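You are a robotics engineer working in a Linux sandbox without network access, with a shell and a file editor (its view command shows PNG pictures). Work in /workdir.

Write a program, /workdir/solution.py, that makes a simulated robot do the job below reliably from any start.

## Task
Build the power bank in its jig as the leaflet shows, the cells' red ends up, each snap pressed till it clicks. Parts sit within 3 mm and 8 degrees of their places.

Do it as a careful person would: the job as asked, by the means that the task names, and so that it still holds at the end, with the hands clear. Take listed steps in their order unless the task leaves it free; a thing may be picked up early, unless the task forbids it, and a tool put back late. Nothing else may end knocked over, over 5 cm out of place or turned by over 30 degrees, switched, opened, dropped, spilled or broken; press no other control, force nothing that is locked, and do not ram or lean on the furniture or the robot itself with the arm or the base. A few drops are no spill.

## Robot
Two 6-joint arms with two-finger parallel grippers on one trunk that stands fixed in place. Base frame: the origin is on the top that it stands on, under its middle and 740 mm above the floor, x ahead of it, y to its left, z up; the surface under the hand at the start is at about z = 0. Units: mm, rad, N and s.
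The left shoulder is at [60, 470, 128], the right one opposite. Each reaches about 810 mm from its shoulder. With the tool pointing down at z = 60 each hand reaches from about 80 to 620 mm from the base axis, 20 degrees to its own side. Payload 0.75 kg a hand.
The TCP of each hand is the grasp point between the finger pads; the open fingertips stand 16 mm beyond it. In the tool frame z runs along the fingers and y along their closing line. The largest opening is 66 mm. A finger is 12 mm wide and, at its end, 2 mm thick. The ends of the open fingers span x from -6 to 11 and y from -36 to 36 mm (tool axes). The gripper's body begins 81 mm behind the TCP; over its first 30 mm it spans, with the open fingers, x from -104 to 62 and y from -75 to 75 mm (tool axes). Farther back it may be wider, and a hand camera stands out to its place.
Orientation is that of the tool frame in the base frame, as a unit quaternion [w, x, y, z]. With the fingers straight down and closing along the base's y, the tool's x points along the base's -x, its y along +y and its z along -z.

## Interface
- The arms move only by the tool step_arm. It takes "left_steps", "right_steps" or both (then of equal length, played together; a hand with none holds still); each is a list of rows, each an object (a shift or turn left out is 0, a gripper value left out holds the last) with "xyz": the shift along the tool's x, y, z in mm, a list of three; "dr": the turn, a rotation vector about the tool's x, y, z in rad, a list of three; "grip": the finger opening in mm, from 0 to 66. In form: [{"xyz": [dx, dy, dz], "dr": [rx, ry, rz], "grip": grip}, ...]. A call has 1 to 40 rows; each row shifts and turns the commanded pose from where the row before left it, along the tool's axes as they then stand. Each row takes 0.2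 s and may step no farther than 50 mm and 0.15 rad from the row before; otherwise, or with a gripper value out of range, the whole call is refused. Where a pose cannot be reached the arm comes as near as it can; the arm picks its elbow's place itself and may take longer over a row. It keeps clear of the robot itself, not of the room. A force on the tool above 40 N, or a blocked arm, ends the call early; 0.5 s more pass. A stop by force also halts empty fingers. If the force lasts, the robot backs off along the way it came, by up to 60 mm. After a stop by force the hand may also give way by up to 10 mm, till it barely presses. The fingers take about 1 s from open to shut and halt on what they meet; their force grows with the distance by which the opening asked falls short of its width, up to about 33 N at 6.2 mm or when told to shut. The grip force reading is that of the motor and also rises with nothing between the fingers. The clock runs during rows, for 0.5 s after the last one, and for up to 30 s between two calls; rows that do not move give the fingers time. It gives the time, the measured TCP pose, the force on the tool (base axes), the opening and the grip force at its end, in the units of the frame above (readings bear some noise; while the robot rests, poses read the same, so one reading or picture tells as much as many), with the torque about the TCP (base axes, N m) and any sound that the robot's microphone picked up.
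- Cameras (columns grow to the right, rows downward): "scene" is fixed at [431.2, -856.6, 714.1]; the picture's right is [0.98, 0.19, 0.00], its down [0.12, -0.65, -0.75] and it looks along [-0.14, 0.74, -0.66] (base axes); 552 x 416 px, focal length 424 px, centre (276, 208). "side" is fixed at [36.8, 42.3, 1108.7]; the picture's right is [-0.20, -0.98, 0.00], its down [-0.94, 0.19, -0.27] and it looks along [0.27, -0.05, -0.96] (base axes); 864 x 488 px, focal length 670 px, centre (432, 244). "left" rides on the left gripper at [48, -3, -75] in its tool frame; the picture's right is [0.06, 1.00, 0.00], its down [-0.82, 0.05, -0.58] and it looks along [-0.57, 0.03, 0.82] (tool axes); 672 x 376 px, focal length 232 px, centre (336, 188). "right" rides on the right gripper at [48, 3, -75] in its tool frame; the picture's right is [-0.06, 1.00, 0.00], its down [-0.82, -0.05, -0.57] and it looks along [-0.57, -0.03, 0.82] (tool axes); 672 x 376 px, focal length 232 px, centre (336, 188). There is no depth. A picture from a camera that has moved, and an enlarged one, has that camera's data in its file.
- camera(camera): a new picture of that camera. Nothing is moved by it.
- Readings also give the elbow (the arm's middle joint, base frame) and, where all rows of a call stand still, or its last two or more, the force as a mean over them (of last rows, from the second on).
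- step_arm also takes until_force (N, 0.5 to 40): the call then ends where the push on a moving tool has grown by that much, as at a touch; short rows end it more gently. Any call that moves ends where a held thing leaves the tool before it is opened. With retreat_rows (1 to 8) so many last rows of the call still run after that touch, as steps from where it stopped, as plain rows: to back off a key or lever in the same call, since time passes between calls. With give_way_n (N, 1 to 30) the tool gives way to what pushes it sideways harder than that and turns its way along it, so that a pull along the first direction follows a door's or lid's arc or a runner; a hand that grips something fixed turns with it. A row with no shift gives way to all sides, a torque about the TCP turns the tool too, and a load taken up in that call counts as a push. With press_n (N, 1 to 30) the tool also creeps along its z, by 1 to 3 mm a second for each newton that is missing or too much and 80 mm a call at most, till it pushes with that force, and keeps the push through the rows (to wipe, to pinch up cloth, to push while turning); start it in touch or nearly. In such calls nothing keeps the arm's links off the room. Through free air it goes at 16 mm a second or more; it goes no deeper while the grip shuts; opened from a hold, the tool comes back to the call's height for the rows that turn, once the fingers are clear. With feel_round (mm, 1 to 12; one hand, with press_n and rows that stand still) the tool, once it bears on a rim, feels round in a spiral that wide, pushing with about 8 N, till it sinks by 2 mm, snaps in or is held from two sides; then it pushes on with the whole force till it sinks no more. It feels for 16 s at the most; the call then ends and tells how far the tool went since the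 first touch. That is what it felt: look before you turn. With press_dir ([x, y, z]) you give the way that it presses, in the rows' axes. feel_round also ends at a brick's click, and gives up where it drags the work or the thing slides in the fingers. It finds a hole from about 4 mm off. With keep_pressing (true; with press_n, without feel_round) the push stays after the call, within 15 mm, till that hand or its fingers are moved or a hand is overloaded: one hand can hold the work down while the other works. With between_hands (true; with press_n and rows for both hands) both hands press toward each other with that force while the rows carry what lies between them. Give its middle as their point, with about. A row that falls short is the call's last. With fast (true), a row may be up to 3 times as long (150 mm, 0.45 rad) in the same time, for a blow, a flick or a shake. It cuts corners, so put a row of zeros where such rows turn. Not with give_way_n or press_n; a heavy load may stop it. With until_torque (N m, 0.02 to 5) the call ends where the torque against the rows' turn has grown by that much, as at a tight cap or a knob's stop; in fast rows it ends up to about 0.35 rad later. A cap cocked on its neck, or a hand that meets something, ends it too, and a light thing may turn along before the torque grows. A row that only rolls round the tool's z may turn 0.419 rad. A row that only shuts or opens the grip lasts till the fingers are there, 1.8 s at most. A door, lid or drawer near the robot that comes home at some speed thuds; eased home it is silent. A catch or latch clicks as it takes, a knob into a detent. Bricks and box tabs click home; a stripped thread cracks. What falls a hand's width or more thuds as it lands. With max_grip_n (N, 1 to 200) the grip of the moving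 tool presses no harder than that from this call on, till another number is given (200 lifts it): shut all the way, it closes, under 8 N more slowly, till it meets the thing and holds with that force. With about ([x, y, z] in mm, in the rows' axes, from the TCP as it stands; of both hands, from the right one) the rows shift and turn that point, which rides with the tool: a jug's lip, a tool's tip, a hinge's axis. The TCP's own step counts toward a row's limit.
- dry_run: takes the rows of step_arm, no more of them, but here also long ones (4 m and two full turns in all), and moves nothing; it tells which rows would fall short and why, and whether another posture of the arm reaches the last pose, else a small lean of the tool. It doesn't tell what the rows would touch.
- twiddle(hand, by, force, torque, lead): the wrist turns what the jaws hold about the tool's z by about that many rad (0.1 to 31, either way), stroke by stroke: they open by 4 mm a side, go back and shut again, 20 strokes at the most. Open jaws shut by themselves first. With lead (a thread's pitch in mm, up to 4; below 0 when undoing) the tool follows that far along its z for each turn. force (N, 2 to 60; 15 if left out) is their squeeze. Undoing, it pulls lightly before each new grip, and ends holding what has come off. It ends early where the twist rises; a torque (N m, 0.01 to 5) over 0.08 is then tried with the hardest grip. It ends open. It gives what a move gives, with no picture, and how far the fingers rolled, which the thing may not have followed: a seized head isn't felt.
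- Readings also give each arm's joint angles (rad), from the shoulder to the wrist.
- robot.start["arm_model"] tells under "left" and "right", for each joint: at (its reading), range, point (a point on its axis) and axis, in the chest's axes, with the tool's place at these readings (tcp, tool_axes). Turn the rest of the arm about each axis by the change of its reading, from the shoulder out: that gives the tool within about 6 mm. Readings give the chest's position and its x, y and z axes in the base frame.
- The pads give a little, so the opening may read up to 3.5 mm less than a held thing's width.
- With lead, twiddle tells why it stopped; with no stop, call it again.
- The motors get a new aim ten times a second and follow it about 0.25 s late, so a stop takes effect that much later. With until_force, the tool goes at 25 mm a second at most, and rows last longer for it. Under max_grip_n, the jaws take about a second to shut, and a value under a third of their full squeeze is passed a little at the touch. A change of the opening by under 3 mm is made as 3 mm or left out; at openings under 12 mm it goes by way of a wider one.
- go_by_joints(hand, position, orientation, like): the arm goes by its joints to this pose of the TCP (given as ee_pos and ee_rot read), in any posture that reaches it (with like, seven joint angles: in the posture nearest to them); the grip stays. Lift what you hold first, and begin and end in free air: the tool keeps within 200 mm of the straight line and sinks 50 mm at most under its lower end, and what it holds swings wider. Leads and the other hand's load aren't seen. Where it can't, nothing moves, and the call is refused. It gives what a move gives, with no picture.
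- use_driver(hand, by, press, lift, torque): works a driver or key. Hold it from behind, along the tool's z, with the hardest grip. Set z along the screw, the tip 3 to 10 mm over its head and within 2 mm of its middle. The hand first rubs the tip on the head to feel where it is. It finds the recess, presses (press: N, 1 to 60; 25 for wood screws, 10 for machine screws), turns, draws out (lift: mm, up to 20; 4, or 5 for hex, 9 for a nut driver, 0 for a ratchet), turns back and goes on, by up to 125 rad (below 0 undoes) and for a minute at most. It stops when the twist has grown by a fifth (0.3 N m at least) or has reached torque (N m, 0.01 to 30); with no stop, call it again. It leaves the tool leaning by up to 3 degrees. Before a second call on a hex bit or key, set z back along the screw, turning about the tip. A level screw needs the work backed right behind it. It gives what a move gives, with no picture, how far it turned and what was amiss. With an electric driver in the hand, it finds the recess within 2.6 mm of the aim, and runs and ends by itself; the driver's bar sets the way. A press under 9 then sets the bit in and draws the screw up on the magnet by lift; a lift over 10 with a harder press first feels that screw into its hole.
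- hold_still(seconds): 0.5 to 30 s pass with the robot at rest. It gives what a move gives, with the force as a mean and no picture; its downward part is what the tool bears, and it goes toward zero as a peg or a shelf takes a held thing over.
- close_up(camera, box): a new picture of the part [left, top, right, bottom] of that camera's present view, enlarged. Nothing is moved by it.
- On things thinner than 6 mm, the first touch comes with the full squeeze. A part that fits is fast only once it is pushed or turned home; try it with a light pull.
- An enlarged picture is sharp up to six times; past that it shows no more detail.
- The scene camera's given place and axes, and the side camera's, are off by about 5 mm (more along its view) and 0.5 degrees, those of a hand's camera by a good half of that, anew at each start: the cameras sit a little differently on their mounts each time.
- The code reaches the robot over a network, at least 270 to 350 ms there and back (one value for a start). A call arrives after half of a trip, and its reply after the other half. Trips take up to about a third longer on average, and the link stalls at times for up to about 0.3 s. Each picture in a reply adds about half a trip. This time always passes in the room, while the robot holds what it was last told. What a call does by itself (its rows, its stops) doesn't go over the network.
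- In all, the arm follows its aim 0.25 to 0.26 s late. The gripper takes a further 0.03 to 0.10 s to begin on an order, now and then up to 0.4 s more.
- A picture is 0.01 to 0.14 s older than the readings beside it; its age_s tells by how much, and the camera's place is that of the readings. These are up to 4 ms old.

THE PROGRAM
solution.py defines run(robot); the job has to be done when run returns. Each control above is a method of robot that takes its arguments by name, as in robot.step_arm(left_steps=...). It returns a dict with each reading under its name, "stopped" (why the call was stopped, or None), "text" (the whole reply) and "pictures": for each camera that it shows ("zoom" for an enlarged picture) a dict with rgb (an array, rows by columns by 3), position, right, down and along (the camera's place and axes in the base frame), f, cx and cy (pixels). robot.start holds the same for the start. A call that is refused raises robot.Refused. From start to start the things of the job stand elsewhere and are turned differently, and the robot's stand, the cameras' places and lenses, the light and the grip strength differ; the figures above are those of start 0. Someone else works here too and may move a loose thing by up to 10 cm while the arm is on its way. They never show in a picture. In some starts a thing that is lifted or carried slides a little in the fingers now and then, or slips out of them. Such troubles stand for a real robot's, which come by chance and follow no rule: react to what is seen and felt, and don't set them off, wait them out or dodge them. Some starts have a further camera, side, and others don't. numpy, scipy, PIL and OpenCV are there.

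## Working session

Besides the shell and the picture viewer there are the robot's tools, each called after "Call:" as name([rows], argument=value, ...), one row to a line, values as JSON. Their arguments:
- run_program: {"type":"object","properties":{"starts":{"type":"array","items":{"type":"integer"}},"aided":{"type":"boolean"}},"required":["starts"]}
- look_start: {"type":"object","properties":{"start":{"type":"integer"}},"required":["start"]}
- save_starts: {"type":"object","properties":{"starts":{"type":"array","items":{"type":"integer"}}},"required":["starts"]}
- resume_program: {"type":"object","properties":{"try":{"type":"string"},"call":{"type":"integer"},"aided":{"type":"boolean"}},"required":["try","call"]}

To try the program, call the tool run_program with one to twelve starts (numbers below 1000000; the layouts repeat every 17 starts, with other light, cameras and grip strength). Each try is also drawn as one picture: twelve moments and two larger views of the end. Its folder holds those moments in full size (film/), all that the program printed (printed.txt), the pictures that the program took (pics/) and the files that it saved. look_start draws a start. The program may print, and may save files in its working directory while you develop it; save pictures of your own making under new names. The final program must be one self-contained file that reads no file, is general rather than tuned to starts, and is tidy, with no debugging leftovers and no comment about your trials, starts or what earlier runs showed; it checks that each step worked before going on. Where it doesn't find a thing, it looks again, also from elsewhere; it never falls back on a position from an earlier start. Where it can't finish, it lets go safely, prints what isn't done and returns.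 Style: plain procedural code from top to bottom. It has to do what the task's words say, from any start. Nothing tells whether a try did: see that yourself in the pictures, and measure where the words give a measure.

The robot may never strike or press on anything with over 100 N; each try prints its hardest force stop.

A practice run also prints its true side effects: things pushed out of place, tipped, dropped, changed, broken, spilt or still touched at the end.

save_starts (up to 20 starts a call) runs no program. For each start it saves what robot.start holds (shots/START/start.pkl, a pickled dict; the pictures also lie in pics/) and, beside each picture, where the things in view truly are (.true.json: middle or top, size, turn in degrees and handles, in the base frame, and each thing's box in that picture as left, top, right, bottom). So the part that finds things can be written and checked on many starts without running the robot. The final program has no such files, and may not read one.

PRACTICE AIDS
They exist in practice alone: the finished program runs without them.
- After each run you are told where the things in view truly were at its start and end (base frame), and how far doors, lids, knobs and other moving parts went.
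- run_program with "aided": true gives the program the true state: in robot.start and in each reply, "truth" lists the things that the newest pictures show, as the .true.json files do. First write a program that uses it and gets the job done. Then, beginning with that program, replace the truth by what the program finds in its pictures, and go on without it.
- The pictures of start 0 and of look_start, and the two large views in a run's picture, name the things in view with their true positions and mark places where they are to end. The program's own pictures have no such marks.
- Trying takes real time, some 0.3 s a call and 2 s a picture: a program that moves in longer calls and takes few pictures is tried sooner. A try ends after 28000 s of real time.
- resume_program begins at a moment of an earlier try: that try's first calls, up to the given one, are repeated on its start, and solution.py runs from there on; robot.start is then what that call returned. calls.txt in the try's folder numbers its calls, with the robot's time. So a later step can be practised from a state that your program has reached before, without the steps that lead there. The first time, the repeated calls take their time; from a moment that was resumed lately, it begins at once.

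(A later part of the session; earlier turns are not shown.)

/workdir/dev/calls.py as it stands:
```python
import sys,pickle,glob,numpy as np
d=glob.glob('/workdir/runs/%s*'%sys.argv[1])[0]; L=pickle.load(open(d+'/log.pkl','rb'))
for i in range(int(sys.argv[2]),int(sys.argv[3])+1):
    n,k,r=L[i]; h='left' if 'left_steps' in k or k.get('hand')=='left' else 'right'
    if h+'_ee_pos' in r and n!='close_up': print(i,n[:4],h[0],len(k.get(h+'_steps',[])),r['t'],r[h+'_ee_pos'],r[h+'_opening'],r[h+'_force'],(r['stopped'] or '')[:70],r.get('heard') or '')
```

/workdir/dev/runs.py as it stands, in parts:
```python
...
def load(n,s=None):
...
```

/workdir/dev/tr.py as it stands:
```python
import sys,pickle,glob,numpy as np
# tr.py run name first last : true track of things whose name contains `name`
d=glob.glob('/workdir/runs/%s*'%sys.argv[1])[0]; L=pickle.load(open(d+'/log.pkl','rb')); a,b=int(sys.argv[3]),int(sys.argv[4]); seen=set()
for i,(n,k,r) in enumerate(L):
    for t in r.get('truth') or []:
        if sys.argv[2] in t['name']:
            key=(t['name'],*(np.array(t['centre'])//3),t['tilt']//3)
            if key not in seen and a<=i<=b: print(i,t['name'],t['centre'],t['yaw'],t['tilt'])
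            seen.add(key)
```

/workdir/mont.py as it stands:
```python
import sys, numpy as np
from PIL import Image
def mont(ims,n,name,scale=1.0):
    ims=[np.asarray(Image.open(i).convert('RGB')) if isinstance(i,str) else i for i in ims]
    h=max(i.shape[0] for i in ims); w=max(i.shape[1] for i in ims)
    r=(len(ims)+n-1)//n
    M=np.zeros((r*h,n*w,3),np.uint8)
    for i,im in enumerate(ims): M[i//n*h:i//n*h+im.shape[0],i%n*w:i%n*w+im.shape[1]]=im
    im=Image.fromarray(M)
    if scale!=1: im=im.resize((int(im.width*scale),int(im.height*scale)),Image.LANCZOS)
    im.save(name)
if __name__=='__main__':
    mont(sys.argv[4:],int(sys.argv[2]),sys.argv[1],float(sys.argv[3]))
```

```bash
cd /workdir && python3 - <<'E'
import pickle,glob
d=glob.glob('/workdir/runs/021_start36*')[0]; L=pickle.load(open(d+'/log.pkl','rb'))
for i in (300,316,318,319,320,321,322,323,324,325,327,355,364,365,366,371,372,373):
    r=L[i][2]
    print(i,[(t['name'][:3],t['centre'],t['tilt']) for t in r.get('truth') or [] if abs(t['centre'][0]-316)<40 and abs(t['centre'][1])<60 and 'jig' not in t['name']])
E
```

```text
300 [('rou', [305.0, -33.0, 42.0], 0), ('rou', [326.0, 31.0, 42.0], 0), ('rou', [305.0, 10.0, 42.0], 0), ('rou', [326.0, 10.0, 43.0], 0), ('rou', [304.0, -11.0, 42.0], 0), ('rou', [326.0, -11.0, 43.0], 0), ('rou', [305.0, 32.0, 42.0], 0), ('low', [315.0, 0.0, 23.0], 0)]
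316 [('rou', [305.0, -33.0, 42.0], 0), ('rou', [326.0, 31.0, 42.0], 0), ('rou', [305.0, 10.0, 42.0], 0), ('rou', [326.0, -34.0, 78.0], 0), ('rou', [326.0, 10.0, 43.0], 0), ('rou', [304.0, -11.0, 42.0], 0), ('rou', [326.0, -11.0, 43.0], 0), ('rou', [305.0, 32.0, 42.0], 0), ('low', [315.0, 0.0, 23.0], 0)]
318 [('rou', [305.0, -33.0, 42.0], 0), ('rou', [326.0, 31.0, 42.0], 0), ('rou', [305.0, 10.0, 42.0], 0), ('rou', [326.0, -33.0, 71.0], 1), ('rou', [326.0, 10.0, 43.0], 0), ('rou', [304.0, -11.0, 42.0], 0), ('rou', [326.0, -11.0, 43.0], 0), ('rou', [305.0, 32.0, 42.0], 0), ('low', [315.0, 0.0, 23.0], 0)]
319 [('rou', [305.0, -33.0, 42.0], 0), ('rou', [326.0, 31.0, 42.0], 0), ('rou', [305.0, 10.0, 42.0], 0), ('rou', [326.0, -32.0, 71.0], 1), ('rou', [326.0, 10.0, 43.0], 0), ('rou', [304.0, -11.0, 42.0], 0), ('rou', [326.0, -11.0, 43.0], 0), ('rou', [305.0, 32.0, 42.0], 0), ('low', [315.0, 0.0, 23.0], 0)]
320 [('rou', [305.0, -33.0, 42.0], 0), ('rou', [326.0, 31.0, 42.0], 0), ('rou', [305.0, 10.0, 42.0], 0), ('rou', [325.0, -33.0, 61.0], 0), ('rou', [326.0, 10.0, 42.0], 0), ('rou', [304.0, -11.0, 42.0], 0), ('rou', [326.0, -11.0, 42.0], 0), ('rou', [305.0, 32.0, 42.0], 0), ('low', [315.0, 0.0, 23.0], 0)]
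321 [('rou', [305.0, -33.0, 42.0], 0), ('rou', [326.0, 31.0, 42.0], 0), ('rou', [305.0, 10.0, 42.0], 0), ('rou', [325.0, -33.0, 42.0], 1), ('rou', [326.0, 10.0, 42.0], 0), ('rou', [304.0, -11.0, 42.0], 0), ('rou', [326.0, -11.0, 42.0], 0), ('rou', [305.0, 32.0, 42.0], 0), ('low', [315.0, 0.0, 23.0], 0)]
322 [('rou', [305.0, -35.0, 43.0], 4), ('rou', [326.0, 30.0, 43.0], 4), ('rou', [304.0, 8.0, 43.0], 4), ('rou', [326.0, -36.0, 43.0], 6), ('rou', [326.0, 8.0, 43.0], 4), ('rou', [305.0, -13.0, 43.0], 3), ('rou', [326.0, -13.0, 43.0], 3), ('rou', [305.0, 30.0, 43.0], 3), ('low', [315.0, -2.0, 27.0], 6)]
323 [('rou', [305.0, -34.0, 43.0], 1), ('rou', [326.0, 31.0, 43.0], 2), ('rou', [305.0, 9.0, 43.0], 2), ('rou', [326.0, -36.0, 44.0], 7), ('rou', [326.0, 9.0, 43.0], 2), ('rou', [305.0, -12.0, 43.0], 1), ('rou', [326.0, -12.0, 43.0], 1), ('rou', [305.0, 31.0, 43.0], 2), ('low', [316.0, -1.0, 26.0], 3)]
324 [('rou', [305.0, -33.0, 42.0], 0), ('rou', [326.0, 31.0, 42.0], 0), ('rou', [305.0, 10.0, 42.0], 0), ('rou', [325.0, -33.0, 43.0], 1), ('rou', [326.0, 10.0, 42.0], 0), ('rou', [305.0, -12.0, 42.0], 0), ('rou', [326.0, -12.0, 42.0], 0), ('rou', [305.0, 32.0, 42.0], 0), ('low', [315.0, -1.0, 23.0], 0)]
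325 [('rou', [305.0, -33.0, 42.0], 0), ('rou', [326.0, 31.0, 42.0], 0), ('rou', [305.0, 10.0, 42.0], 0), ('rou', [326.0, -32.0, 42.0], 0), ('rou', [326.0, 10.0, 42.0], 0), ('rou', [305.0, -12.0, 42.0], 0), ('rou', [326.0, -12.0, 42.0], 0), ('rou', [305.0, 32.0, 42.0], 0), ('low', [315.0, -1.0, 23.0], 0)]
327 [('rou', [305.0, -33.0, 42.0], 0), ('rou', [326.0, 31.0, 42.0], 0), ('rou', [305.0, 10.0, 42.0], 0), ('rou', [326.0, -32.0, 42.0], 0), ('rou', [326.0, 10.0, 42.0], 0), ('rou', [305.0, -12.0, 42.0], 0), ('rou', [326.0, -12.0, 42.0], 0), ('rou', [305.0, 32.0, 42.0], 0), ('low', [315.0, -1.0, 23.0], 0)]
355 [('rou', [305.0, -33.0, 42.0], 0), ('rou', [326.0, 31.0, 42.0], 0), ('rou', [305.0, 10.0, 42.0], 0), ('rou', [326.0, -32.0, 42.0], 0), ('rou', [326.0, 10.0, 42.0], 0), ('rou', [305.0, -12.0, 42.0], 0), ('rou', [326.0, -12.0, 42.0], 0), ('rou', [305.0, 32.0, 42.0], 0), ('low', [315.0, -1.0, 23.0], 0), ('upp', [315.0, 0.0, 104.0], 1)]
364 [('rou', [305.0, -33.0, 42.0], 0), ('rou', [326.0, 31.0, 42.0], 0), ('rou', [305.0, 10.0, 42.0], 0), ('rou', [326.0, -32.0, 42.0], 0), ('rou', [326.0, 10.0, 42.0], 0), ('rou', [305.0, -12.0, 42.0], 0), ('rou', [326.0, -12.0, 42.0], 0), ('rou', [305.0, 32.0, 42.0], 0), ('low', [315.0, -1.0, 23.0], 0), ('upp', [316.0, 0.0, 90.0], 0)]
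365 [('rou', [305.0, -33.0, 42.0], 0), ('rou', [326.0, 31.0, 42.0], 0), ('rou', [305.0, 10.0, 42.0], 0), ('rou', [326.0, -32.0, 42.0], 0), ('rou', [326.0, 10.0, 42.0], 0), ('rou', [305.0, -12.0, 42.0], 0), ('rou', [326.0, -12.0, 42.0], 0), ('rou', [305.0, 32.0, 42.0], 0), ('low', [315.0, -1.0, 23.0], 0), ('upp', [314.0, 1.0, 87.0], 1)]
366 [('rou', [305.0, -33.0, 42.0], 0), ('rou', [326.0, 31.0, 42.0], 0), ('rou', [305.0, 10.0, 42.0], 0), ('rou', [326.0, -32.0, 42.0], 0), ('rou', [326.0, 10.0, 42.0], 0), ('rou', [305.0, -12.0, 42.0], 0), ('rou', [326.0, -12.0, 42.0], 0), ('rou', [305.0, 32.0, 42.0], 0), ('low', [315.0, -1.0, 23.0], 0), ('upp', [315.0, -2.0, 91.0], 0)]
371 [('rou', [305.0, -33.0, 42.0], 0), ('rou', [326.0, 32.0, 43.0], 0), ('rou', [305.0, 10.0, 42.0], 0), ('rou', [326.0, -32.0, 42.0], 0), ('rou', [326.0, 10.0, 42.0], 0), ('rou', [305.0, -11.0, 42.0], 0), ('rou', [326.0, -12.0, 43.0], 0), ('rou', [305.0, 32.0, 42.0], 0), ('low', [315.0, -1.0, 23.0], 0), ('upp', [316.0, 0.0, 83.0], 1)]
372 [('rou', [301.0, -33.0, 43.0], 8), ('rou', [323.0, 32.0, 43.0], 6), ('rou', [301.0, 11.0, 43.0], 8), ('rou', [323.0, -32.0, 43.0], 6), ('rou', [323.0, 10.0, 43.0], 6), ('rou', [301.0, -11.0, 43.0], 7), ('rou', [323.0, -11.0, 43.0], 6), ('rou', [301.0, 32.0, 43.0], 7), ('low', [314.0, -1.0, 25.0], 6), ('upp', [306.0, 0.0, 79.0], 15)]
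373 [('rou', [296.0, -32.0, 43.0], 21), ('rou', [319.0, 32.0, 43.0], 23), ('rou', [295.0, 11.0, 43.0], 22), ('rou', [319.0, -32.0, 43.0], 23), ('rou', [318.0, 11.0, 43.0], 23), ('rou', [295.0, -11.0, 43.0], 21), ('rou', [318.0, -11.0, 43.0], 23), ('rou', [295.0, 32.0, 43.0], 22), ('low', [312.0, -1.0, 30.0], 21), ('upp', [295.0, 0.0, 76.0], 13)]
```

```bash
cd /workdir && python3 dev/calls.py 021_start36 362 376; python3 - <<'E'
import pickle,glob
d=glob.glob('/workdir/runs/021_start36*')[0]; L=pickle.load(open(d+'/log.pkl','rb'))
print(L[372][2]['text'][:700]); print(L[372][1])
print(L[371][2]['left_ee_rot'],L[372][2]['left_ee_rot'])
E
```

```text
362 step l 3 713.0 [315.4, 9.6, 120.8] 45.6 [1.6, -0.4, 1.8]  
363 step l 3 714.5 [316.0, 8.7, 111.4] 45.6 [2.0, -2.3, 2.8]  
365 step l 8 718.4 [314.5, 9.5, 108.8] 45.6 [-0.8, 0.9, -2.1]  
366 step l 8 720.9 [315.1, 7.0, 112.4] 45.6 [1.6, -4.3, 0.0]  
367 step l 8 723.3 [316.0, 9.8, 111.7] 45.6 [-1.4, 1.0, -2.0]  
368 step l 8 725.8 [314.6, 8.7, 112.5] 45.6 [-2.0, 1.7, -1.6]  
369 step l 8 728.3 [316.0, 6.7, 115.8] 45.6 [3.1, -5.2, 1.0]  
370 step l 8 730.9 [315.9, 8.6, 113.8] 45.6 [2.1, -3.3, 1.5]  
371 step l 6 732.9 [315.5, 9.1, 104.5] 45.6 [-2.7, 4.5, 0.8]  
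372 step l 4 733.7 [316.2, 9.2, 103.9] 25.1 [-0.4, 0.1, 2.5] stopped in row 1 (left hand): the held thing left the tool; the comman 
373 go_b l 0 734.8 [316.1, 9.6, 103.4] 0.0 [0.4, 0.5, 4.5]  
374 step l 4 736.4 [317.7, 7.3, 117.4] 0.0 [-0.4, -0.2, -4.0]  
375 step l 2 738.6 [317.5, 6.5, 120.4] 65.9 [-0.5, 1.0, -3.8]  
376 step l 20 743.4 [260.4, 470.8, 248.5] 65.9 [4.9, -0.7, 2.7]  
t: 733.7
left_ee_pos: [316.2, 9.2, 103.9]
left_ee_rot: [-0.089, -0.698, 0.709, -0.052]
left_force: [-0.4, 0.1, 2.5]
left_wrist_torque: [0.17, 0.13, -0.01]
left_opening: 25.1
left_gripper_force: 0.2
left_joint angles: [1.005, 0.534, 0.0, 1.227, 0.162, 1.243, 2.519]
left_elbow: [168.9, 298.1, 356.0]
right_ee_pos: [257.0, -473.4, 248.3]
right_ee_rot: [0.0, 0.002, 1.0, 0.002]
right_force: [0.1, -1.0, -0.3]
right_wrist_torque: [0.0, 0.05, -0.01]
right_opening: 23.0
right_gripper_force: 0.1
right_joint angles: [-0.021, -0.534, 0.0, 2.0, 0.003, 1.676, -0.017]
right_elbow: [-41.0, -468.1, 417.0]
left joints allow a turn about the tool's z of: [5.585, -0.524]
chest position: [0.1, -0.1, 128.0]
chest 
{'left_steps': [{'xyz': [-1.2633457283283458, 0.016231578821320324, 3.2805674172245753], 'dr': [0.002012567366200251, 0.0016119216426672578, 0.0030666600526098172]}, {'xyz': [0.08131864675960468, 0.8464536398628348, 3.3906420735008145], 'dr': [0.0009060770503205814, 0.0009722926443273389, 0.0024253178358865715]}, {'xyz': [-0.597451170165388, -0.34774608207407476, 3.194809844714233], 'dr': [0.0014703893071184439, 0.0010693664976573238, -0.0001244318386693047]}, {}]}
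[-0.09, -0.697, 0.709, -0.053] [-0.089, -0.698, 0.709, -0.052]
```

```bash
cd /workdir && d=$(ls -d runs/021_start36*); python3 mont.py view/a.png 2 1 $d/v/88.jpg $d/v/92.jpg $d/v/93.jpg $d/v/95.jpg
```

```text
(no output)
```

View /workdir/view/a.png

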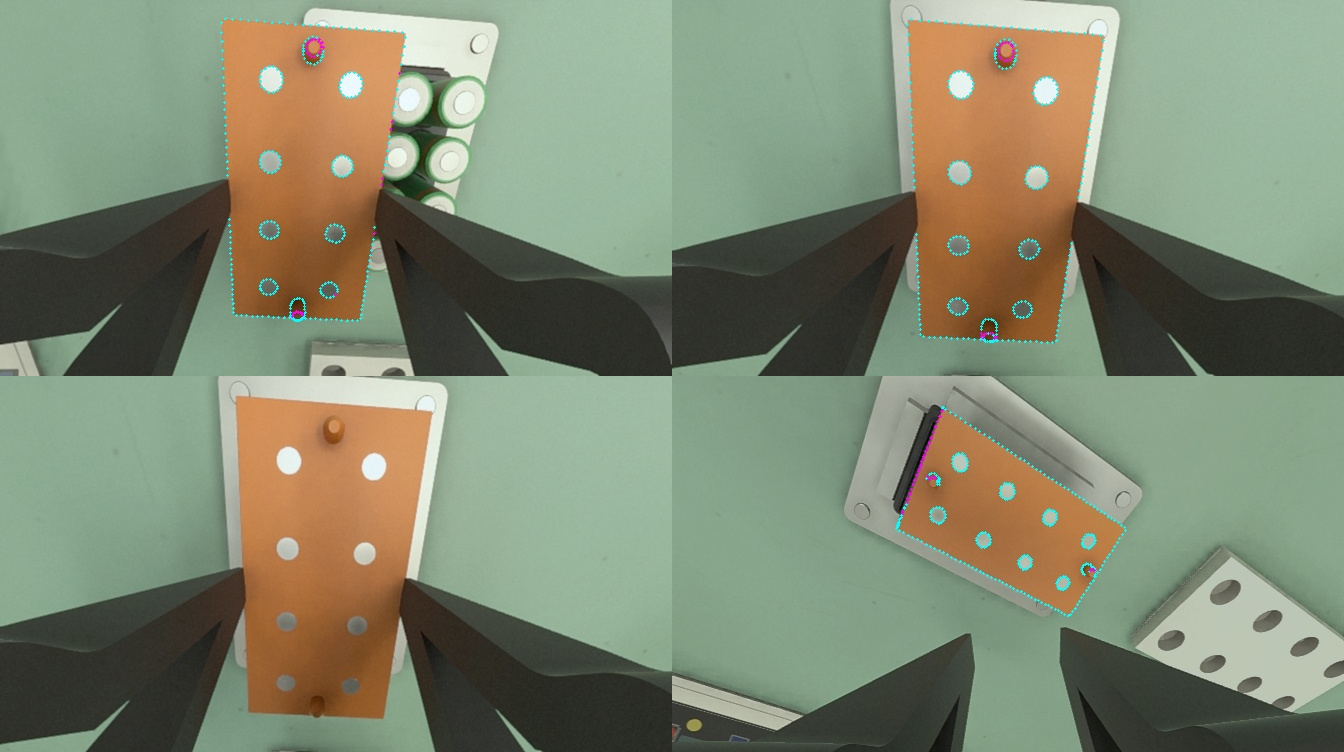

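```bash
cd /workdir && d=$(ls -d runs/021_start34*); awk '$1>=368 && $1<=400' $d/notes.txt | cut -c1-150; python3 dev/calls.py 021_start34 386 400; python3 - <<'E'
import pickle,glob
d=glob.glob('/workdir/runs/021_start34*')[0]; L=pickle.load(open(d+'/log.pkl','rb'))
for i in range(386,399):
    r=L[i][2]
    if r.get('truth'): print(i,[(t['name'][:3],t['centre'],t['tilt']) for t in r.get('truth') or [] if abs(t['centre'][0]-316)<60 and abs(t['centre'][1])<70 and ('low' in t['name'] or 'rou' in t['name'])][-3:])
E
```

```text
369 sight cell 0.49 0.56 [ 0.4 -3.8  1.3 -0.1 -0.5  1.3] #88
369 flips [18.1  8.7]
371 sight cell 0.45 0.51 [-0.5  0.4 -0.5  0.   0.1 -0.2] #89
375 gripped 16.60 18.10 [-0.7  0.8  0.4]
377 held cell 0.96 112.78 [-0.  -0.3 -0.2  0.2  0.  -0.4] #90
377 plan cell right 32.61 seat [56] 0 72
380 held cell 0.76 75.17 [-0.  -0.1 -0.1  0.   0.4  0. ] #91
380 base 0.79 7.12 [-1.7  0.3 -0.9  0.4  0.4 -0.2] [-0.1  0.2  0.1 -0.  -0.  -0. ] #92
383 held cell 0.77 61.67 [ 0.   0.  -0.1 -0.   0.8  0. ] #93
383 base 0.96 148.37 [ 0.1 -0.1  0.   0.1  0.1 -0.1] [ 0.4  0.   0.1 -0.1  0.1  0. ] #94
386 over [0.9 1.1 4.6] [-5.4, -3.5, -1.5]
387 sunk [-1.  -0.4 -6. ] [-2.2, -2.0, 1.7] None
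388 down [-0.2  0.9  1.9] [-0.4, -3.1, 9.4]
389   press 8 [ 276.6 -112.3    9.2] [-5.6, 4.5, 16.0] None None
390 pressed [ 0.9 -1.3  0.3] 0
393 base 0.02 2.89 [-0.1 -0.2 -0.1 -0.   0.2  0.2] [ 0.4  0.2 -0.  -0.   0.  -0.2] #95
394 seated 0.12 [ 0.2 -0.1  3.8  0.3  0.5  0. ] #96
394 SETBACK the cell is not to be seen in its seat
386 step r 8 772.3 [294.4, -113.5, 95.9] 16.6 [-5.4, -3.5, -1.5]  
387 step r 5 774.1 [293.7, -114.2, 85.1] 16.6 [-2.2, -2.0, 1.7]  
388 step r 8 776.5 [295.5, -113.0, 66.9] 16.6 [-0.4, -3.1, 9.4]  
389 step r 3 778.0 [294.3, -113.9, 65.2] 16.6 [-5.6, 4.5, 16.0]  
390 step r 2 779.2 [294.2, -113.9, 65.4] 16.6 [-2.9, -3.5, -0.5]  
391 step r 2 785.3 [294.5, -113.0, 66.1] 18.9 [-2.5, -2.1, 0.8]  
392 step r 5 787.1 [319.7, -116.3, 89.4] 22.7 [-16.8, -4.9, 1.2]  
395 step r 2 789.5 [320.8, -116.4, 89.8] 22.7 [-16.9, -3.1, -0.2]  
396 step r 4 791.1 [358.8, -126.4, 112.4] 22.7 [-10.1, -5.6, -0.2]  
397 step r 4 792.8 [359.7, -126.7, 127.3] 22.7 [-0.8, 0.4, -5.3]  
398 step r 2 794.6 [359.7, -126.9, 129.2] 65.9 [3.0, 1.1, -3.9]  
399 step r 25 800.5 [212.7, -168.5, 247.4] 65.9 [3.7, 5.3, 3.9]  
386 [('rou', [275.0, -68.0, 42.0], 0)]
387 [('rou', [275.0, -68.0, 42.0], 0)]
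388 [('rou', [275.0, -68.0, 42.0], 0)]
389 [('rou', [275.0, -68.0, 42.0], 0)]
390 [('rou', [275.0, -68.0, 42.0], 0)]
391 [('rou', [275.0, -68.0, 42.0], 0)]
392 [('rou', [294.0, -69.0, 46.0], 24)]
393 [('rou', [294.0, -69.0, 46.0], 23)]
394 [('rou', [294.0, -69.0, 46.0], 24)]
395 [('rou', [294.0, -69.0, 46.0], 24)]
396 []
397 []
398 [('rou', [369.0, -23.0, 9.0], 90)]
```

```bash
cd /workdir && d=$(ls -d runs/021_start34*); awk '$1>=296 && $1<=368' $d/notes.txt | cut -c1-150; python3 dev/calls.py 021_start34 318 330; python3 dev/tr.py 021_start34 round 296 368 | cut -c1-80 | grep -v " 0$" | head -20
```

```text
297 sight cell 0.65 0.76 [ 0.7 -0.1 -0.3 -0.1  0.2  2.2] #71
301 gripped 16.60 18.10 [0.2 0.  1. ]
303 held cell 0.81 128.97 [ 0.  -0.1 -0.1  0.  -0.2 -0.1] #72
303 plan cell left 26.41 seat [34] 4 51
306 held cell 0.85 133.39 [0.  0.1 0.2 0.  0.1 0. ] #73
306 base 0.99 92.49 [-1.6  0.   0.5 -0.5 -0.2 -0.3] [ 0.2 -0.3 -0.4  0.1  0.  -0.1] #74
309 held cell 0.89 106.82 [ 0.6 -0.  -0.3  0.   0.6  0. ] #75
309 base 0.96 175.11 [-0.2  0.1  0.3 -0.2  0.  -0. ] [ 0.1 -0.  -0.1  0.1 -0.1  0. ] #76
311 over [ 0.4 -0.1  2.8] [1.6, -5.7, 0.7]
312 sunk [ 0.2  1.1 -3.3] [-0.8, 3.0, 1.2] None
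313 down [-0.5 -1.1  4.6] [1.2, -2.4, 5.4]
313 pressed [-0.5 -1.1  4.6] 0
316 base 0.96 117.11 [-0.  -0.  -0.4  0.3 -0.3  0.1] [-0.3  0.1  0.1 -0.   0.1  0.1] #77
317 seated 0.94 [ 0.8 -0.1 -0.   0.  -0.3  0.3] #78
317 flips [50.4 13.8]
318 === checkpoint step 7 call 318 t 622.60 cpu 52
318 plan cell right 31.16 seat [37, 56] 20 53
322 sight cell 0.46 0.53 [-0.1  0.9 -0.1  0.2  1.5 -4.3] #79
322 flips [18.4  3.4]
324 sight cell 0.46 0.53 [-0.1  0.1  0.4 -0.  -0.2  0.1] #80
328 SETBACK the right arm was stopped: stopped in row 6 (right hand): the force on the tool passed its limit at 40 N (the readings are from after the 
337 candidate cell 0.55 [ 203.3 -155.2   14.5] 82 #81
341 closer cell 0.58 [ 202.5 -155.1   16.7] 85 #82
341 plan cell right 32.67 seat [51, 56] 4 58
344 sight cell 0.50 0.60 [ 2.1 -9.2  7.   0.1 -2.3 -1.1] #83
344 flips [20.7 18.2]
344 lies otherwise [ 2.1 -9.1  7.   0.1 -2.4 -1.1]
345 plan cell right 27.94 seat [38, 56] 11 63
348 sight cell 0.51 0.60 [ 0.9  2.5  1.1 -0.1  0.8  1.7] #84
348 flips [26.1 14.5]
351 sight cell 0.44 0.52 [-1.3  0.5 -0.3 -0.  -0.1 -0. ] #85
354 gripped 0.00 18.10 [-0.4 -0.3  0.2]
354 SETBACK the fingers did not close on the cell
362 candidate cell 0.62 [ 248.6 -143.4   53.2] 7 #86
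366 closer cell 0.67 [ 196.2 -150.3   10.9] 83 #87
366 plan cell right 30.35 seat [38, 56] 4 71
318 step l 1 622.6 [245.8, -77.3, 126.5] 22.7 [2.5, -8.9, -0.8]  
319 step l 25 629.5 [262.7, 470.6, 248.1] 22.7 [6.0, -1.5, 2.2]  
320 step r 15 633.4 [228.6, -183.0, 87.2] 22.7 [1.2, 0.4, 3.1]  
321 step r 2 634.8 [228.6, -183.3, 86.0] 35.8 [-2.3, -0.9, 1.0]  
323 step r 4 637.0 [210.9, -165.2, 48.6] 35.8 [2.0, -1.0, 2.7]  
325 step r 3 639.1 [203.9, -156.8, 34.1] 35.8 [6.6, -12.7, 24.2]  
326 step r 8 641.6 [200.7, -153.5, 34.1] 36.2 [-2.7, -17.5, 20.7]  
327 step r 8 644.0 [200.7, -153.4, 34.1] 36.2 [-3.4, -19.3, 23.7]  
328 step r 8 646.0 [200.8, -153.5, 34.1] 35.8 [2.1, -1.5, 6.0] stopped in row 6 (right hand): the force on the tool passed its limit  
329 step r 2 647.3 [200.8, -153.6, 34.1] 35.5 [2.7, 0.1, 2.4]  
330 go_b r 0 648.3 [200.8, -153.7, 34.1] 35.5 [0.9, -0.7, 5.2]  
304 round cell [274.0, -90.0, 121.0] -60.0 1
307 round cell [273.0, -90.0, 80.0] -61.0 1
308 round cell [273.0, -91.0, 73.0] -61.0 1
311 round cell [276.0, -90.0, 72.0] -60.0 1
312 round cell [276.0, -89.0, 66.0] -60.0 1
314 round cell [252.0, -91.0, 43.0] 168.0 3
352 round cell [253.0, -131.0, 43.0] -66.0 2
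354 round cell [196.0, -151.0, 14.0] -85.0 85
355 round cell [195.0, -150.0, 13.0] -85.0 83
```

```bash
cd /workdir && d=$(ls -d runs/021_start34*); python3 mont.py view/a.png 2 1 $d/v/79.jpg $d/v/80.jpg $d/v/82.jpg $d/v/85.jpg; python3 - <<'E'
import pickle,glob
d=glob.glob('/workdir/runs/021_start34*')[0]; L=pickle.load(open(d+'/log.pkl','rb'))
for i in (0,322,324,328,344,351):
    r=L[i][2]
    print(i,[(t['name'][:3],t['centre'],t['yaw'],t['tilt']) for t in r.get('truth') or [] if t['tilt']>10 or 'jig' in t['name']])
E
awk '$1>=100 && $1<=296' $d/notes.txt | grep "SETB\|plan\|closer" | cut -c1-120
```

```text
0 [('blu', [511.0, -422.0, 28.0], 22.0, 90)]
322 [('rou', [340.0, 73.0, 9.0], 36.0, 90), ('rou', [202.0, -152.0, 14.0], -76.0, 82), ('blu', [511.0, -422.0, 28.0], 22.0, 90)]
324 [('rou', [340.0, 73.0, 9.0], 36.0, 90), ('rou', [202.0, -152.0, 14.0], -76.0, 82), ('blu', [511.0, -422.0, 28.0], 22.0, 90)]
328 [('rou', [340.0, 73.0, 9.0], 36.0, 90), ('rou', [202.0, -152.0, 14.0], -76.0, 82), ('blu', [511.0, -422.0, 28.0], 22.0, 90)]
344 [('rou', [340.0, 73.0, 9.0], 36.0, 90), ('rou', [202.0, -152.0, 14.0], -76.0, 82), ('blu', [511.0, -422.0, 28.0], 22.0, 90)]
351 [('rou', [340.0, 73.0, 9.0], 36.0, 90), ('rou', [202.0, -152.0, 14.0], -76.0, 82), ('blu', [511.0, -422.0, 28.0], 22.0, 90)]
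100 plan cell right 15.43 seat [1, 0] 0 27
110 plan cell right 14.29 seat [1] 0 27
127 plan cell right 15.82 seat [0, 0] 0 28
137 plan cell right 14.64 seat [1] 0 28
138 SETBACK the cell slipped out of the hand
149 closer cell 0.72 [ 203.8 -152.8   13.3] 81 #25
149 plan cell right 16.00 seat [12, 11] 0 31
158 plan cell right 14.72 seat [11] 0 32
176 plan cell right 15.93 seat [1, 0] 0 33
185 plan cell right 14.68 seat [1] 0 33
200 plan cell right 17.37 seat [23, 23] 0 34
209 SETBACK the cell slipped out of the hand
222 closer cell 0.11 [ 274.5 -132.5   38. ] 3 #47
226 closer cell 0.16 [254.5 -95.8  41.3] 90 #49
231 closer cell 0.53 [340.8  72.1   4.2] 92 #51
231 plan cell right 20.35 seat [34, 34] 4 45
243 plan cell right 21.90 seat [34] 0 46
263 plan cell left 21.01 seat [33, 34] 8 48
274 plan cell left 22.42 seat [34] 8 48
291 plan cell left 22.67 seat [34, 34] 11 50
```

View /workdir/view/a.png

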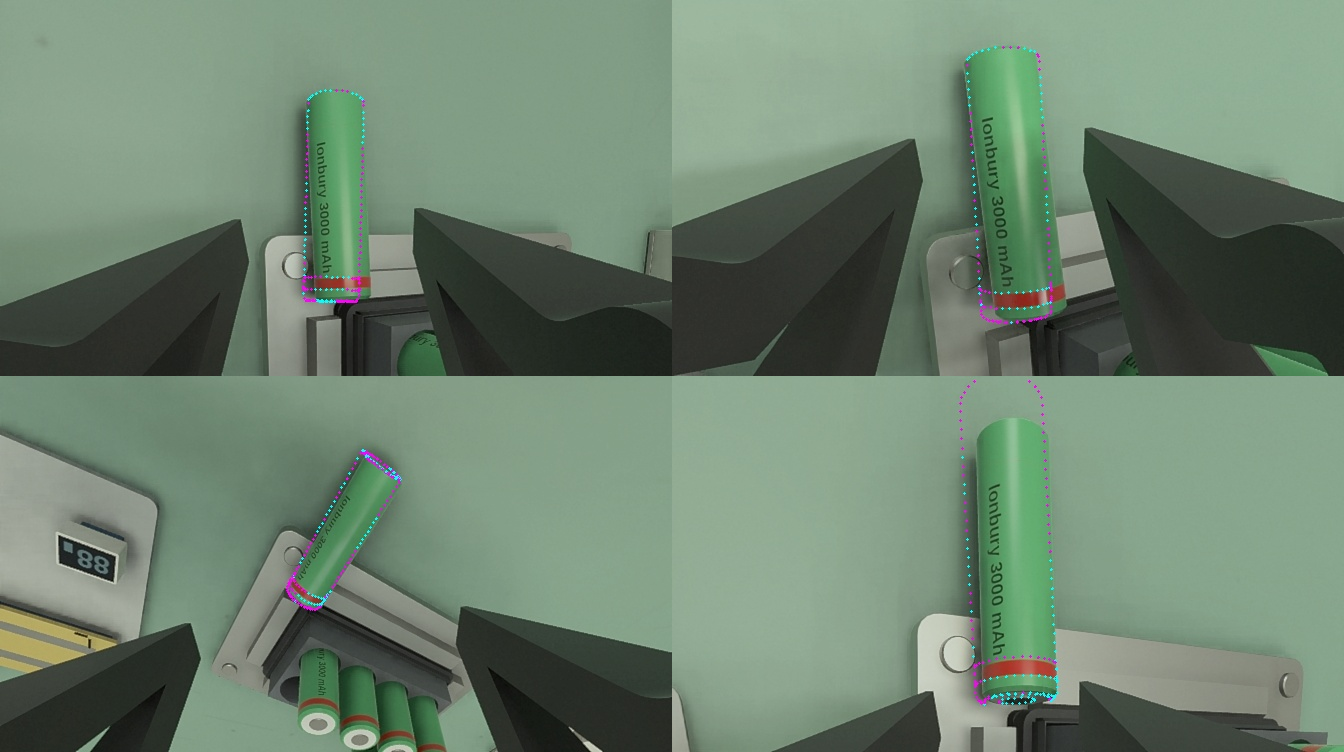

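```bash
cd /workdir && d=$(ls -d runs/021_start35*); awk '$1>=266 && $1<=291' $d/notes.txt | cut -c1-130; python3 dev/calls.py 021_start35 276 290;  python3 dev/tr.py 021_start35 round 274 292 | cut -c1-80
```

```text
266 sight cell 0.78 0.82 [ 0.8  0.4  1.2 -0.1 -0.4  1.1] #65
266 flips [64.8 34.9]
268 sight cell 0.70 0.76 [ 0.   0.2  0.1 -0.1 -0.  -0.1] #66
272 gripped 17.10 18.10 [ 0.5 -0.7  1.1]
274 held cell 0.90 82.91 [ 2.6  0.5  2.  -0.3  2.7 -0.2] #67
274 plan cell left 22.67 seat [31] 8 43
277 held cell 0.65 56.22 [-0.1 -0.   0.1  0.  -0.   0. ] #68
277 base 0.80 50.74 [-0.  -0.4 -0.2  0.3  0.4 -0.1] [ 0.3 -0.5  0.1  0.   0.  -0.2] #69
280 held cell 0.64 59.55 [-1.1  0.6  5.  -0.1  0.6 -0. ] #70
280 base 0.77 110.34 [-0.4  0.7  0.8  0.4  0.1  0.1] [ 0.2 -0.3  0.1 -0.   0.  -0.4] #71
283 over [-0.1 -0.7  6.3] [-1.5, 5.6, -2.6]
284 sunk [ 0.2 -0.3 -1.9] [-1.2, 2.3, 1.2] None
285 sunk more [ 0.2 -0.4 -3.2] [0.8, -3.0, 2.6] None
286 down [ 2.  -3.1 20.5] [-2.1, 4.1, 8.8]
286 pressed [ 2.  -3.1 20.5] 0
289 base 0.92 121.25 [-0.   0.2  0.1 -0.2  0.   0.5] [ 0.  -0.3  0.2 -0.  -0.   0.2] #72
290 seated 0.17 [-0.5  0.2 -0.7  0.4 -1.2 -0. ] #73
290 SETBACK the cell is not to be seen in its seat
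276 step l 2 540.9 [271.5, -101.1, 158.0] 17.1 [-1.5, 4.9, 0.0]  
278 step l 6 543.9 [272.1, -103.2, 117.9] 17.1 [0.5, -1.4, 2.5]  
279 step l 3 545.3 [272.1, -103.8, 108.4] 17.1 [1.0, -3.0, 3.0]  
281 step l 8 548.9 [270.8, -100.9, 115.4] 17.1 [-1.2, 2.8, -3.0]  
282 step l 8 551.3 [271.7, -100.4, 116.1] 17.1 [1.4, -6.0, 0.5]  
283 step l 8 553.8 [271.5, -101.1, 116.8] 17.1 [-1.5, 5.6, -2.6]  
284 step l 6 555.8 [272.0, -101.5, 108.7] 17.1 [-1.2, 2.3, 1.2]  
285 step l 4 557.5 [272.0, -101.6, 107.4] 17.1 [0.8, -3.0, 2.6]  
286 step l 6 559.6 [273.7, -103.7, 105.0] 16.7 [-2.1, 4.1, 8.8]  
287 step l 2 561.0 [272.1, -103.7, 92.0] 22.9 [-1.3, -0.1, 2.1]  
288 step l 5 562.9 [255.4, -88.6, 136.0] 22.9 [3.0, -11.4, -0.5]  
275 round cell [275.0, -108.0, 122.0] 105.0 3
276 round cell [274.0, -109.0, 120.0] 105.0 3
278 round cell [275.0, -111.0, 80.0] 104.0 3
279 round cell [275.0, -111.0, 71.0] 104.0 3
282 round cell [275.0, -108.0, 79.0] 104.0 3
282 round cell [255.0, -111.0, 42.0] 34.0 0
286 round cell [276.0, -110.0, 68.0] 102.0 5
287 round cell [330.0, -136.0, 14.0] 121.0 81
```

```bash
cd /workdir && for s in 38 41 43 49; do d=$(ls -d runs/021_start$s*); echo == $s; sed -n '/checkpoint step 14/,/checkpoint step 15/p' $d/notes.txt | grep -v "^[0-9]* \(held\|base\|sight\|flips\)" | cut -c1-125 | head -48; done
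```

```text
== 38
540 === checkpoint step 14 call 540 t 994.10 cpu 61
540 plan sleeve right 40.77 [160.   0.   0.] [34, 56] 0 61
546 SETBACK the sleeve is not where it was
554 candidate sleeve 0.77 [ 480.8 -139.6   26.5] 90 #153
558 closer sleeve 0.79 [ 477.7 -142.1   28.4] 90 #154
558 plan sleeve right 41.05 [160.   0.   0.] [34, 56] 0 66
568 gripped 1.00 1.80 [ 0.6  0.3 -0.2]
570 SETBACK the sleeve is not to be made out in the hand
571 plan sleeve right 34.15 [160.   0.   0.] [56] 0 67
574 SETBACK the right arm was stopped: stopped in row 5 (right hand): the force on the tool passed its limit at 40 N (the rea
588 candidate sleeve 0.81 [ 479.9 -127.7   26.2] 90 #159
592 closer sleeve 0.76 [ 479.2 -128.9   28.1] 90 #160
592 plan sleeve right 41.09 [160.   0.   0.] [45, 45] 0 73
602 gripped 1.40 1.80 [0.3 0.1 0.4]
604 plan sleeve right 32.35 [160.   0.   0.] [46] 0 73
611   press 8 [161.6  -2.9  -1.7] [0.5, 3.4, 4.4] None None
612 set down [ 1.  -2.5 -1. ] [0.8, -3.5, -1.3]
614 plan sleeve left 16.66 seat [11, 11] 0 74
625 gripped 56.00 57 [ 0.7  0.2 -0.4]
627 plan sleeve left 15.12 seat [11] 0 74
640 over [ 0.7 -0.5  4.6] [-2.1, 2.0, -3.2]
641 sunk [ 0.  -0.3 -5. ] [-2.8, 3.5, -0.6] None
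645 over [ 0.9 -0.9  5.6] [-1.5, 3.5, -3.1]
646 sunk [-0.3 -0.2 -1.6] [1.5, -0.8, 1.9] None
647 sunk more [-1.1 -0.4 -3.3] [-2.7, 3.8, 0.6] None
648 down [-0.8 -0.5  0.4] [6.6, -7.4, -0.4]
649   press 10 [318.6  50.6  17.1] [2.8, -4.5, 4.7] None None
650   press 16 [318.6  51.2  16.9] [5.4, -9.9, 11.3] None None
651   press 22 [318.7  51.4  16.9] [9.2, -17.7, 18.4] None None
652 pressed [-0.7  1.3  0.1] 0
656 seated 0.87 [ 0.6 -0.1 -0.6 -0.3  0.1 -0.2] #178
662 touch [-0.1  0.3  0.9] [0.9, -1.5, 6.0]
663   press 12 [344.8  51.2 101.3] [1.1, 2.3, 7.0] None None
664   press 20 [341.7  52.4  99.8] [5.0, -2.9, 13.7] snap None
669 seated 0.89 [-0.6 -0.5 -1.2 -0.1  0.1 -0. ] #181
670 === checkpoint step 15 call 670 t 1256.70 cpu 78
== 41
488 === checkpoint step 14 call 488 t 918.10 cpu 66
488 plan sleeve right 41.34 [ 380. -260.    0.] [35, 56] 0 66
495 gripped 1.20 1.80 [ 0.5 -0.2  0.1]
497 plan sleeve right 34.00 [ 440. -460.    0.] [56] 0 66
505   press 8 [ 436.7 -454.7    1.8] [3.8, -5.4, 19.8] None None
506 set down [-2.7  4.6  2.6] [-0.3, -0.8, 0.9]
508 plan sleeve right 15.91 seat [0, 0] 0 67
516 gripped 56.20 57 [-0.8  0.7  0.1]
518 plan sleeve right 14.74 seat [1] 0 67
530 over [ 0.2 -0.3  3.7] [0.7, 3.2, -0.9]
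531 sunk [ 0.3 -0.6 -4.2] [-0.1, 0.0, 1.0] None
535 over [-0.  1.  5.] [-1.5, -0.7, -1.3]
536 sunk [-0.9 -0.8 -4.3] [-2.1, -3.2, 1.0] None
537 down [-0.5 -0.2  1.4] [2.2, 9.0, 3.5]
538   press 10 [210.2 -49.9  18.3] [1.3, 3.2, 6.2] None None
539   press 16 [209.9 -50.1  17.5] [1.9, 2.2, 10.0] None None
540   press 22 [210.2 -48.9  16.6] [5.9, 10.0, 14.9] snap None
541 pressed [-1.   1.3 -0.4] 1
545 seated 0.87 [ 1.7 -3.2 -0.8 -2.6 -1.8  0.1] #159
545 SETBACK the sleeve does not go home
551 candidate sleeve 0.73 [210.4 -48.6  56.5] 1 #160
555 closer sleeve 0.56 [209.5 -49.8  57.8] 1 #161
555 plan sleeve right 16.57 seat [11, 11] 0 73
562 gripped 56.20 57 [ 0.3  1.4 -0.4]
564 plan sleeve right 14.84 seat [11] 0 73
576 over [-0.1  1.   6.6] [-1.3, -2.8, -7.0]
577 sunk [-0.3  0.2 -6.2] [-0.9, -3.3, -4.9] None
582 over [0.5 0.5 4.5] [0.2, 1.5, -5.6]
583 sunk [0.7 0.1 1.4] [-3.1, -10.5, 3.1] None
584 sunk more [0.8 0.6 1.3] [-1.0, -3.1, 3.1] None
591 over [0.2 1.9 5.5] [-2.7, -5.6, -8.7]
592 sunk [1.2 2.1 1.7] [-2.3, -7.6, 1.5] None
593 sunk more [1.2 2.4 1.6] [-2.2, -6.7, 1.8] None
599 over [0.2 0.7 3.8] [0.1, 2.3, -7.0]
600 sunk [0.5 1.3 3. ] [-3.6, -8.4, 2.4] None
601 sunk more [0.7 1.4 2.9] [-0.6, -4.4, 2.9] None
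608 over [0.7 0.7 5.3] [-0.6, -1.0, -6.9]
609 sunk [1.  0.5 3.1] [-1.8, -6.1, 3.0] None
610 sunk more [1. 1. 3.] [-0.8, -3.0, 1.8] None
615 over [0.4 0.7 3.3] [-0.7, -0.9, -7.0]
616 sunk [0.5 0.5 3.1] [-2.0, -4.9, 1.6] None
617 sunk more [0.5 0.8 3. ] [-2.4, -8.4, -0.5] None
618 SETBACK the sleeve does not go in
619 plan sleeve right 14.74 seat [6] 0 80
632 over [-0.2  0.9  4.7] [-1.3, -1.8, -9.5]
633 sunk [-0.5 -0.1 -5.6] [-1.8, -7.2, -7.3] None
636 over [0.7 0.8 4.3] [0.7, 2.2, -2.3]
637 sunk [ 1.5 -0.9 -4.8] [-0.2, -2.3, -3.0] None
== 43
564 === checkpoint step 14 call 564 t 1042.60 cpu 78
564 plan sleeve right 43.50 [ 100. -140.    0.] [34, 56] 0 79
572 gripped 1.30 1.80 [ 0.3 -0.8 -0.6]
574 plan sleeve right 34.34 [ 440. -460.    0.] [56] 0 79
581   press 8 [ 439.2 -458.4   -1.7] [8.5, 0.2, 7.4] None None
582 set down [0.5 1.8 0.1] [2.2, 1.4, -0.6]
584 plan sleeve right 17.39 seat [11, 11] 0 79
593 gripped 56.10 57 [-0.1 -0.9  0.4]
595 plan sleeve right 15.47 seat [11] 0 80
607 over [0.7 0.2 5.5] [-1.7, -3.3, -3.3]
608 sunk [ 0.4 -0.4 -4.4] [-2.2, -4.2, -1.8] None
612 over [0.2 1.3 4.7] [0.8, 2.4, -0.8]
613 sunk [-0.5 -0.7 -4.4] [-1.1, -4.9, -0.5] None
614 down [0.5 0.3 1.4] [3.5, 8.4, 1.4]
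615   press 10 [267.2  -3.7  17.6] [1.5, 4.5, 7.2] None None
616   press 16 [267.   -4.3  17.2] [-0.1, 2.9, 7.5] None None
617   press 22 [266.8  -4.5  16.9] [2.9, 12.0, 17.2] snap None
618 pressed [ 0.3 -0.9  0.4] 1
622 seated 0.93 [-0.6 -0.7 -1.2 -0.7 -0.3 -0.7] #171
623 === checkpoint step 15 call 623 t 1148.80 cpu 83
== 49
433 === checkpoint step 14 call 433 t 737.70 cpu 60
433 plan sleeve right 62.03 [160.  -42.   28.5] [34, 34] 0 60
443 gripped 1.30 1.80 [ 0.3 -0.2  0.9]
445 plan sleeve right 55.35 [160.  -42.   28.5] [33] 0 61
447 SETBACK the sleeve is not to be made out in the hand
448 plan sleeve right 55.35 [160.  -42.   28.5] [33] 0 61
450 SETBACK the sleeve is not to be made out in the hand
462 candidate sleeve 0.64 [ 517.2 -201.5   25.7] 90 #139
466 closer sleeve 0.79 [ 516.  -202.4   27.5] 90 #140
466 plan sleeve right 61.96 [181.  -36.4  28.5] [34, 34] 0 65
474 gripped 1.00 1.80 [0.2 0.6 0.4]
476 SETBACK the sleeve is not to be made out in the hand
488 candidate sleeve 0.77 [ 524.6 -204.9   24.8] 90 #144
492 closer sleeve 0.80 [ 524.2 -206.5   27.3] 90 #145
492 plan sleeve right 62.82 [181.  -36.4  28.5] [34, 34] 0 68
501 gripped 1.30 1.80 [-0.5 -0.2 -0.3]
503 plan sleeve right 58.07 [ 419.  -436.4   28.5] [34] 0 69
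511   press 8 [ 436.4 -402.3   -4.9] [1.6, 5.5, 11.0] None None
512 set down [-3.6 -2.5 -4.6] [-2.8, 1.7, -3.4]
514 plan sleeve right 41.80 [160.   0.   0.] [45, 45] 0 69
523 gripped 1.30 1.80 [-0.1  0.2  0.4]
525 plan sleeve right 34.28 [160.   0.   0.] [45] 0 70
533   press 8 [161.1  -3.5  -0.2] [0.1, 6.6, 6.8] None None
534 set down [ 1.5 -3.5 -0.1] [1.2, 2.8, -0.8]
536 plan sleeve left 17.64 seat [11, 11] 0 70
544 gripped 56.20 57 [ 0.4 -0.5  0.1]
546 plan sleeve left 15.04 seat [11] 0 71
547 SETBACK the sleeve slipped out of the hand
555 candidate sleeve 0.80 [136.9  28.3  27.3] 90 #159
560 closer sleeve 0.76 [137.5  27.7  27. ] 90 #160
560 plan sleeve left 40.31 [440. 460.   0.] [45, 45] 0 76
567 gripped 1.30 1.80 [ 0.8 -1.   1.4]
569 plan sleeve left 33.38 [440. 460.   0.] [45] 0 77
577   press 8 [437.  467.5   1.3] [2.5, -5.8, 18.7] None None
578 set down [-2.4  7.4  1.8] [-2.6, -2.1, -0.2]
580 plan sleeve left 17.11 seat [11, 11] 0 77
587 gripped 56.20 57 [-0.3  0.2  0.2]
589 plan sleeve left 15.77 seat [11] 0 77
601 over [ 0.3 -0.4  5.1] [-2.9, 2.9, -2.6]
602 sunk [-0.2 -0.1 -2.9] [-0.5, 1.3, 1.1] None
611 over [ 0.7 -1.3  4.4] [-0.4, -0.3, -1.0]
612 sunk [-0.2 -0.3 -3.9] [-3.2, 3.8, -1.6] None
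613 down [ 0.3 -0.9  1.2] [0.8, 0.1, 8.2]
614   press 10 [312.6  51.1  17.4] [2.8, -5.1, 8.7] None None
615   press 16 [312.1  53.6  16.9] [2.8, -7.4, 12.6] None None
616   press 22 [311.8  54.1  16.7] [7.0, -13.9, 18.0] None None
617 pressed [-0.1  3.   1.3] 0
621 seated 0.95 [ 0.  -0.7 -0.6 -0.5 -0.3  0. ] #178
```

```bash
cd /workdir && d=$(ls -d runs/021_start35*); e=$(ls -d runs/021_start38*); f=$(ls -d runs/021_start49*); grep "held sleeve" $e/notes.txt | head -3; grep "held sleeve" $f/notes.txt | head -7;  python3 dev/tr.py 021_start38 sleeve 560 600; python3 dev/tr.py 021_start49 sleeve 440 512; python3 mont.py view/a.png 3 0.75 $d/v/67.jpg $d/v/68.jpg $d/v/70.jpg $e/v/157.jpg $f/v/135.jpg $f/v/136.jpg
```

```text
570 held sleeve 0.35 84.09 [-0.2 -1.3 -1.1  0.4 -0.4  0.9] #157
573 held sleeve 0.40 92.21 [-14.    2.1 -24.8   0.1 -24.2  -1.4] #158
604 held sleeve 0.69 138.32 [ 2.  -0.3  1.3 -0.1  0.8 -0.9] #163
445 held sleeve 0.40 98.57 [ 0.1  0.2 -0.3  0.  -0.4 -0.7] #136
447 held sleeve 0.31 76.79 [-0.6 -0.   0.1  0.4  0.   0.6] #137
450 held sleeve 0.33 80.56 [-0.5  0.   0.2  0.4  0.   0.6] #138
476 held sleeve 0.38 91.77 [ 1.6  0.3 -1.5  0.1  0.6  1.2] #143
503 held sleeve 0.86 192.79 [ 4.5  0.2  4.  -0.7 -0.1  0.1] #148
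506 held sleeve 0.83 187.93 [ 0.2 -0.   0.4 -0.1  0.  -0.3] #149
508 held sleeve 0.82 185.21 [-0.2  0.1  0.2 -0.2  0.   0. ] #150
562 blue sleeve [475.0, -137.0, 28.0] 6.0 90
564 blue sleeve [476.0, -128.0, 28.0] 3.0 90
569 blue sleeve [475.0, -127.0, 47.0] 4.0 90
570 blue sleeve [475.0, -127.0, 48.0] 4.0 90
571 blue sleeve [474.0, -129.0, 117.0] 4.0 90
572 blue sleeve [161.0, 6.0, 60.0] 150.0 2
573 blue sleeve [161.0, 6.0, 60.0] 150.0 3
574 blue sleeve [164.0, 22.0, 51.0] 149.0 23
575 blue sleeve [165.0, 22.0, 50.0] 149.0 23
576 blue sleeve [473.0, -127.0, 169.0] 7.0 91
578 blue sleeve [475.0, -126.0, 29.0] 6.0 90
441 blue sleeve [513.0, -202.0, 28.0] 73.0 90
443 blue sleeve [516.0, -202.0, 28.0] 72.0 90
444 blue sleeve [515.0, -204.0, 47.0] 71.0 90
445 blue sleeve [515.0, -204.0, 48.0] 71.0 90
446 blue sleeve [162.0, 12.0, 56.0] 179.0 91
448 blue sleeve [161.0, 10.0, 128.0] 180.0 91
449 blue sleeve [163.0, 11.0, 56.0] 179.0 91
451 blue sleeve [517.0, -206.0, 47.0] 70.0 90
472 blue sleeve [526.0, -206.0, 28.0] 67.0 90
474 blue sleeve [526.0, -208.0, 28.0] 68.0 90
475 blue sleeve [525.0, -207.0, 48.0] 69.0 90
477 blue sleeve [525.0, -207.0, 47.0] 69.0 90
498 blue sleeve [530.0, -210.0, 28.0] 67.0 90
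501 blue sleeve [531.0, -211.0, 28.0] 68.0 90
502 blue sleeve [531.0, -211.0, 49.0] 69.0 90
504 blue sleeve [420.0, -318.0, 180.0] -134.0 119
505 blue sleeve [441.0, -406.0, 61.0] 150.0 90
507 blue sleeve [441.0, -404.0, 40.0] 150.0 90
509 blue sleeve [442.0, -403.0, 36.0] 150.0 90
510 blue sleeve [441.0, -403.0, 29.0] 150.0 90
511 blue sleeve [437.0, -405.0, 28.0] 151.0 90
```

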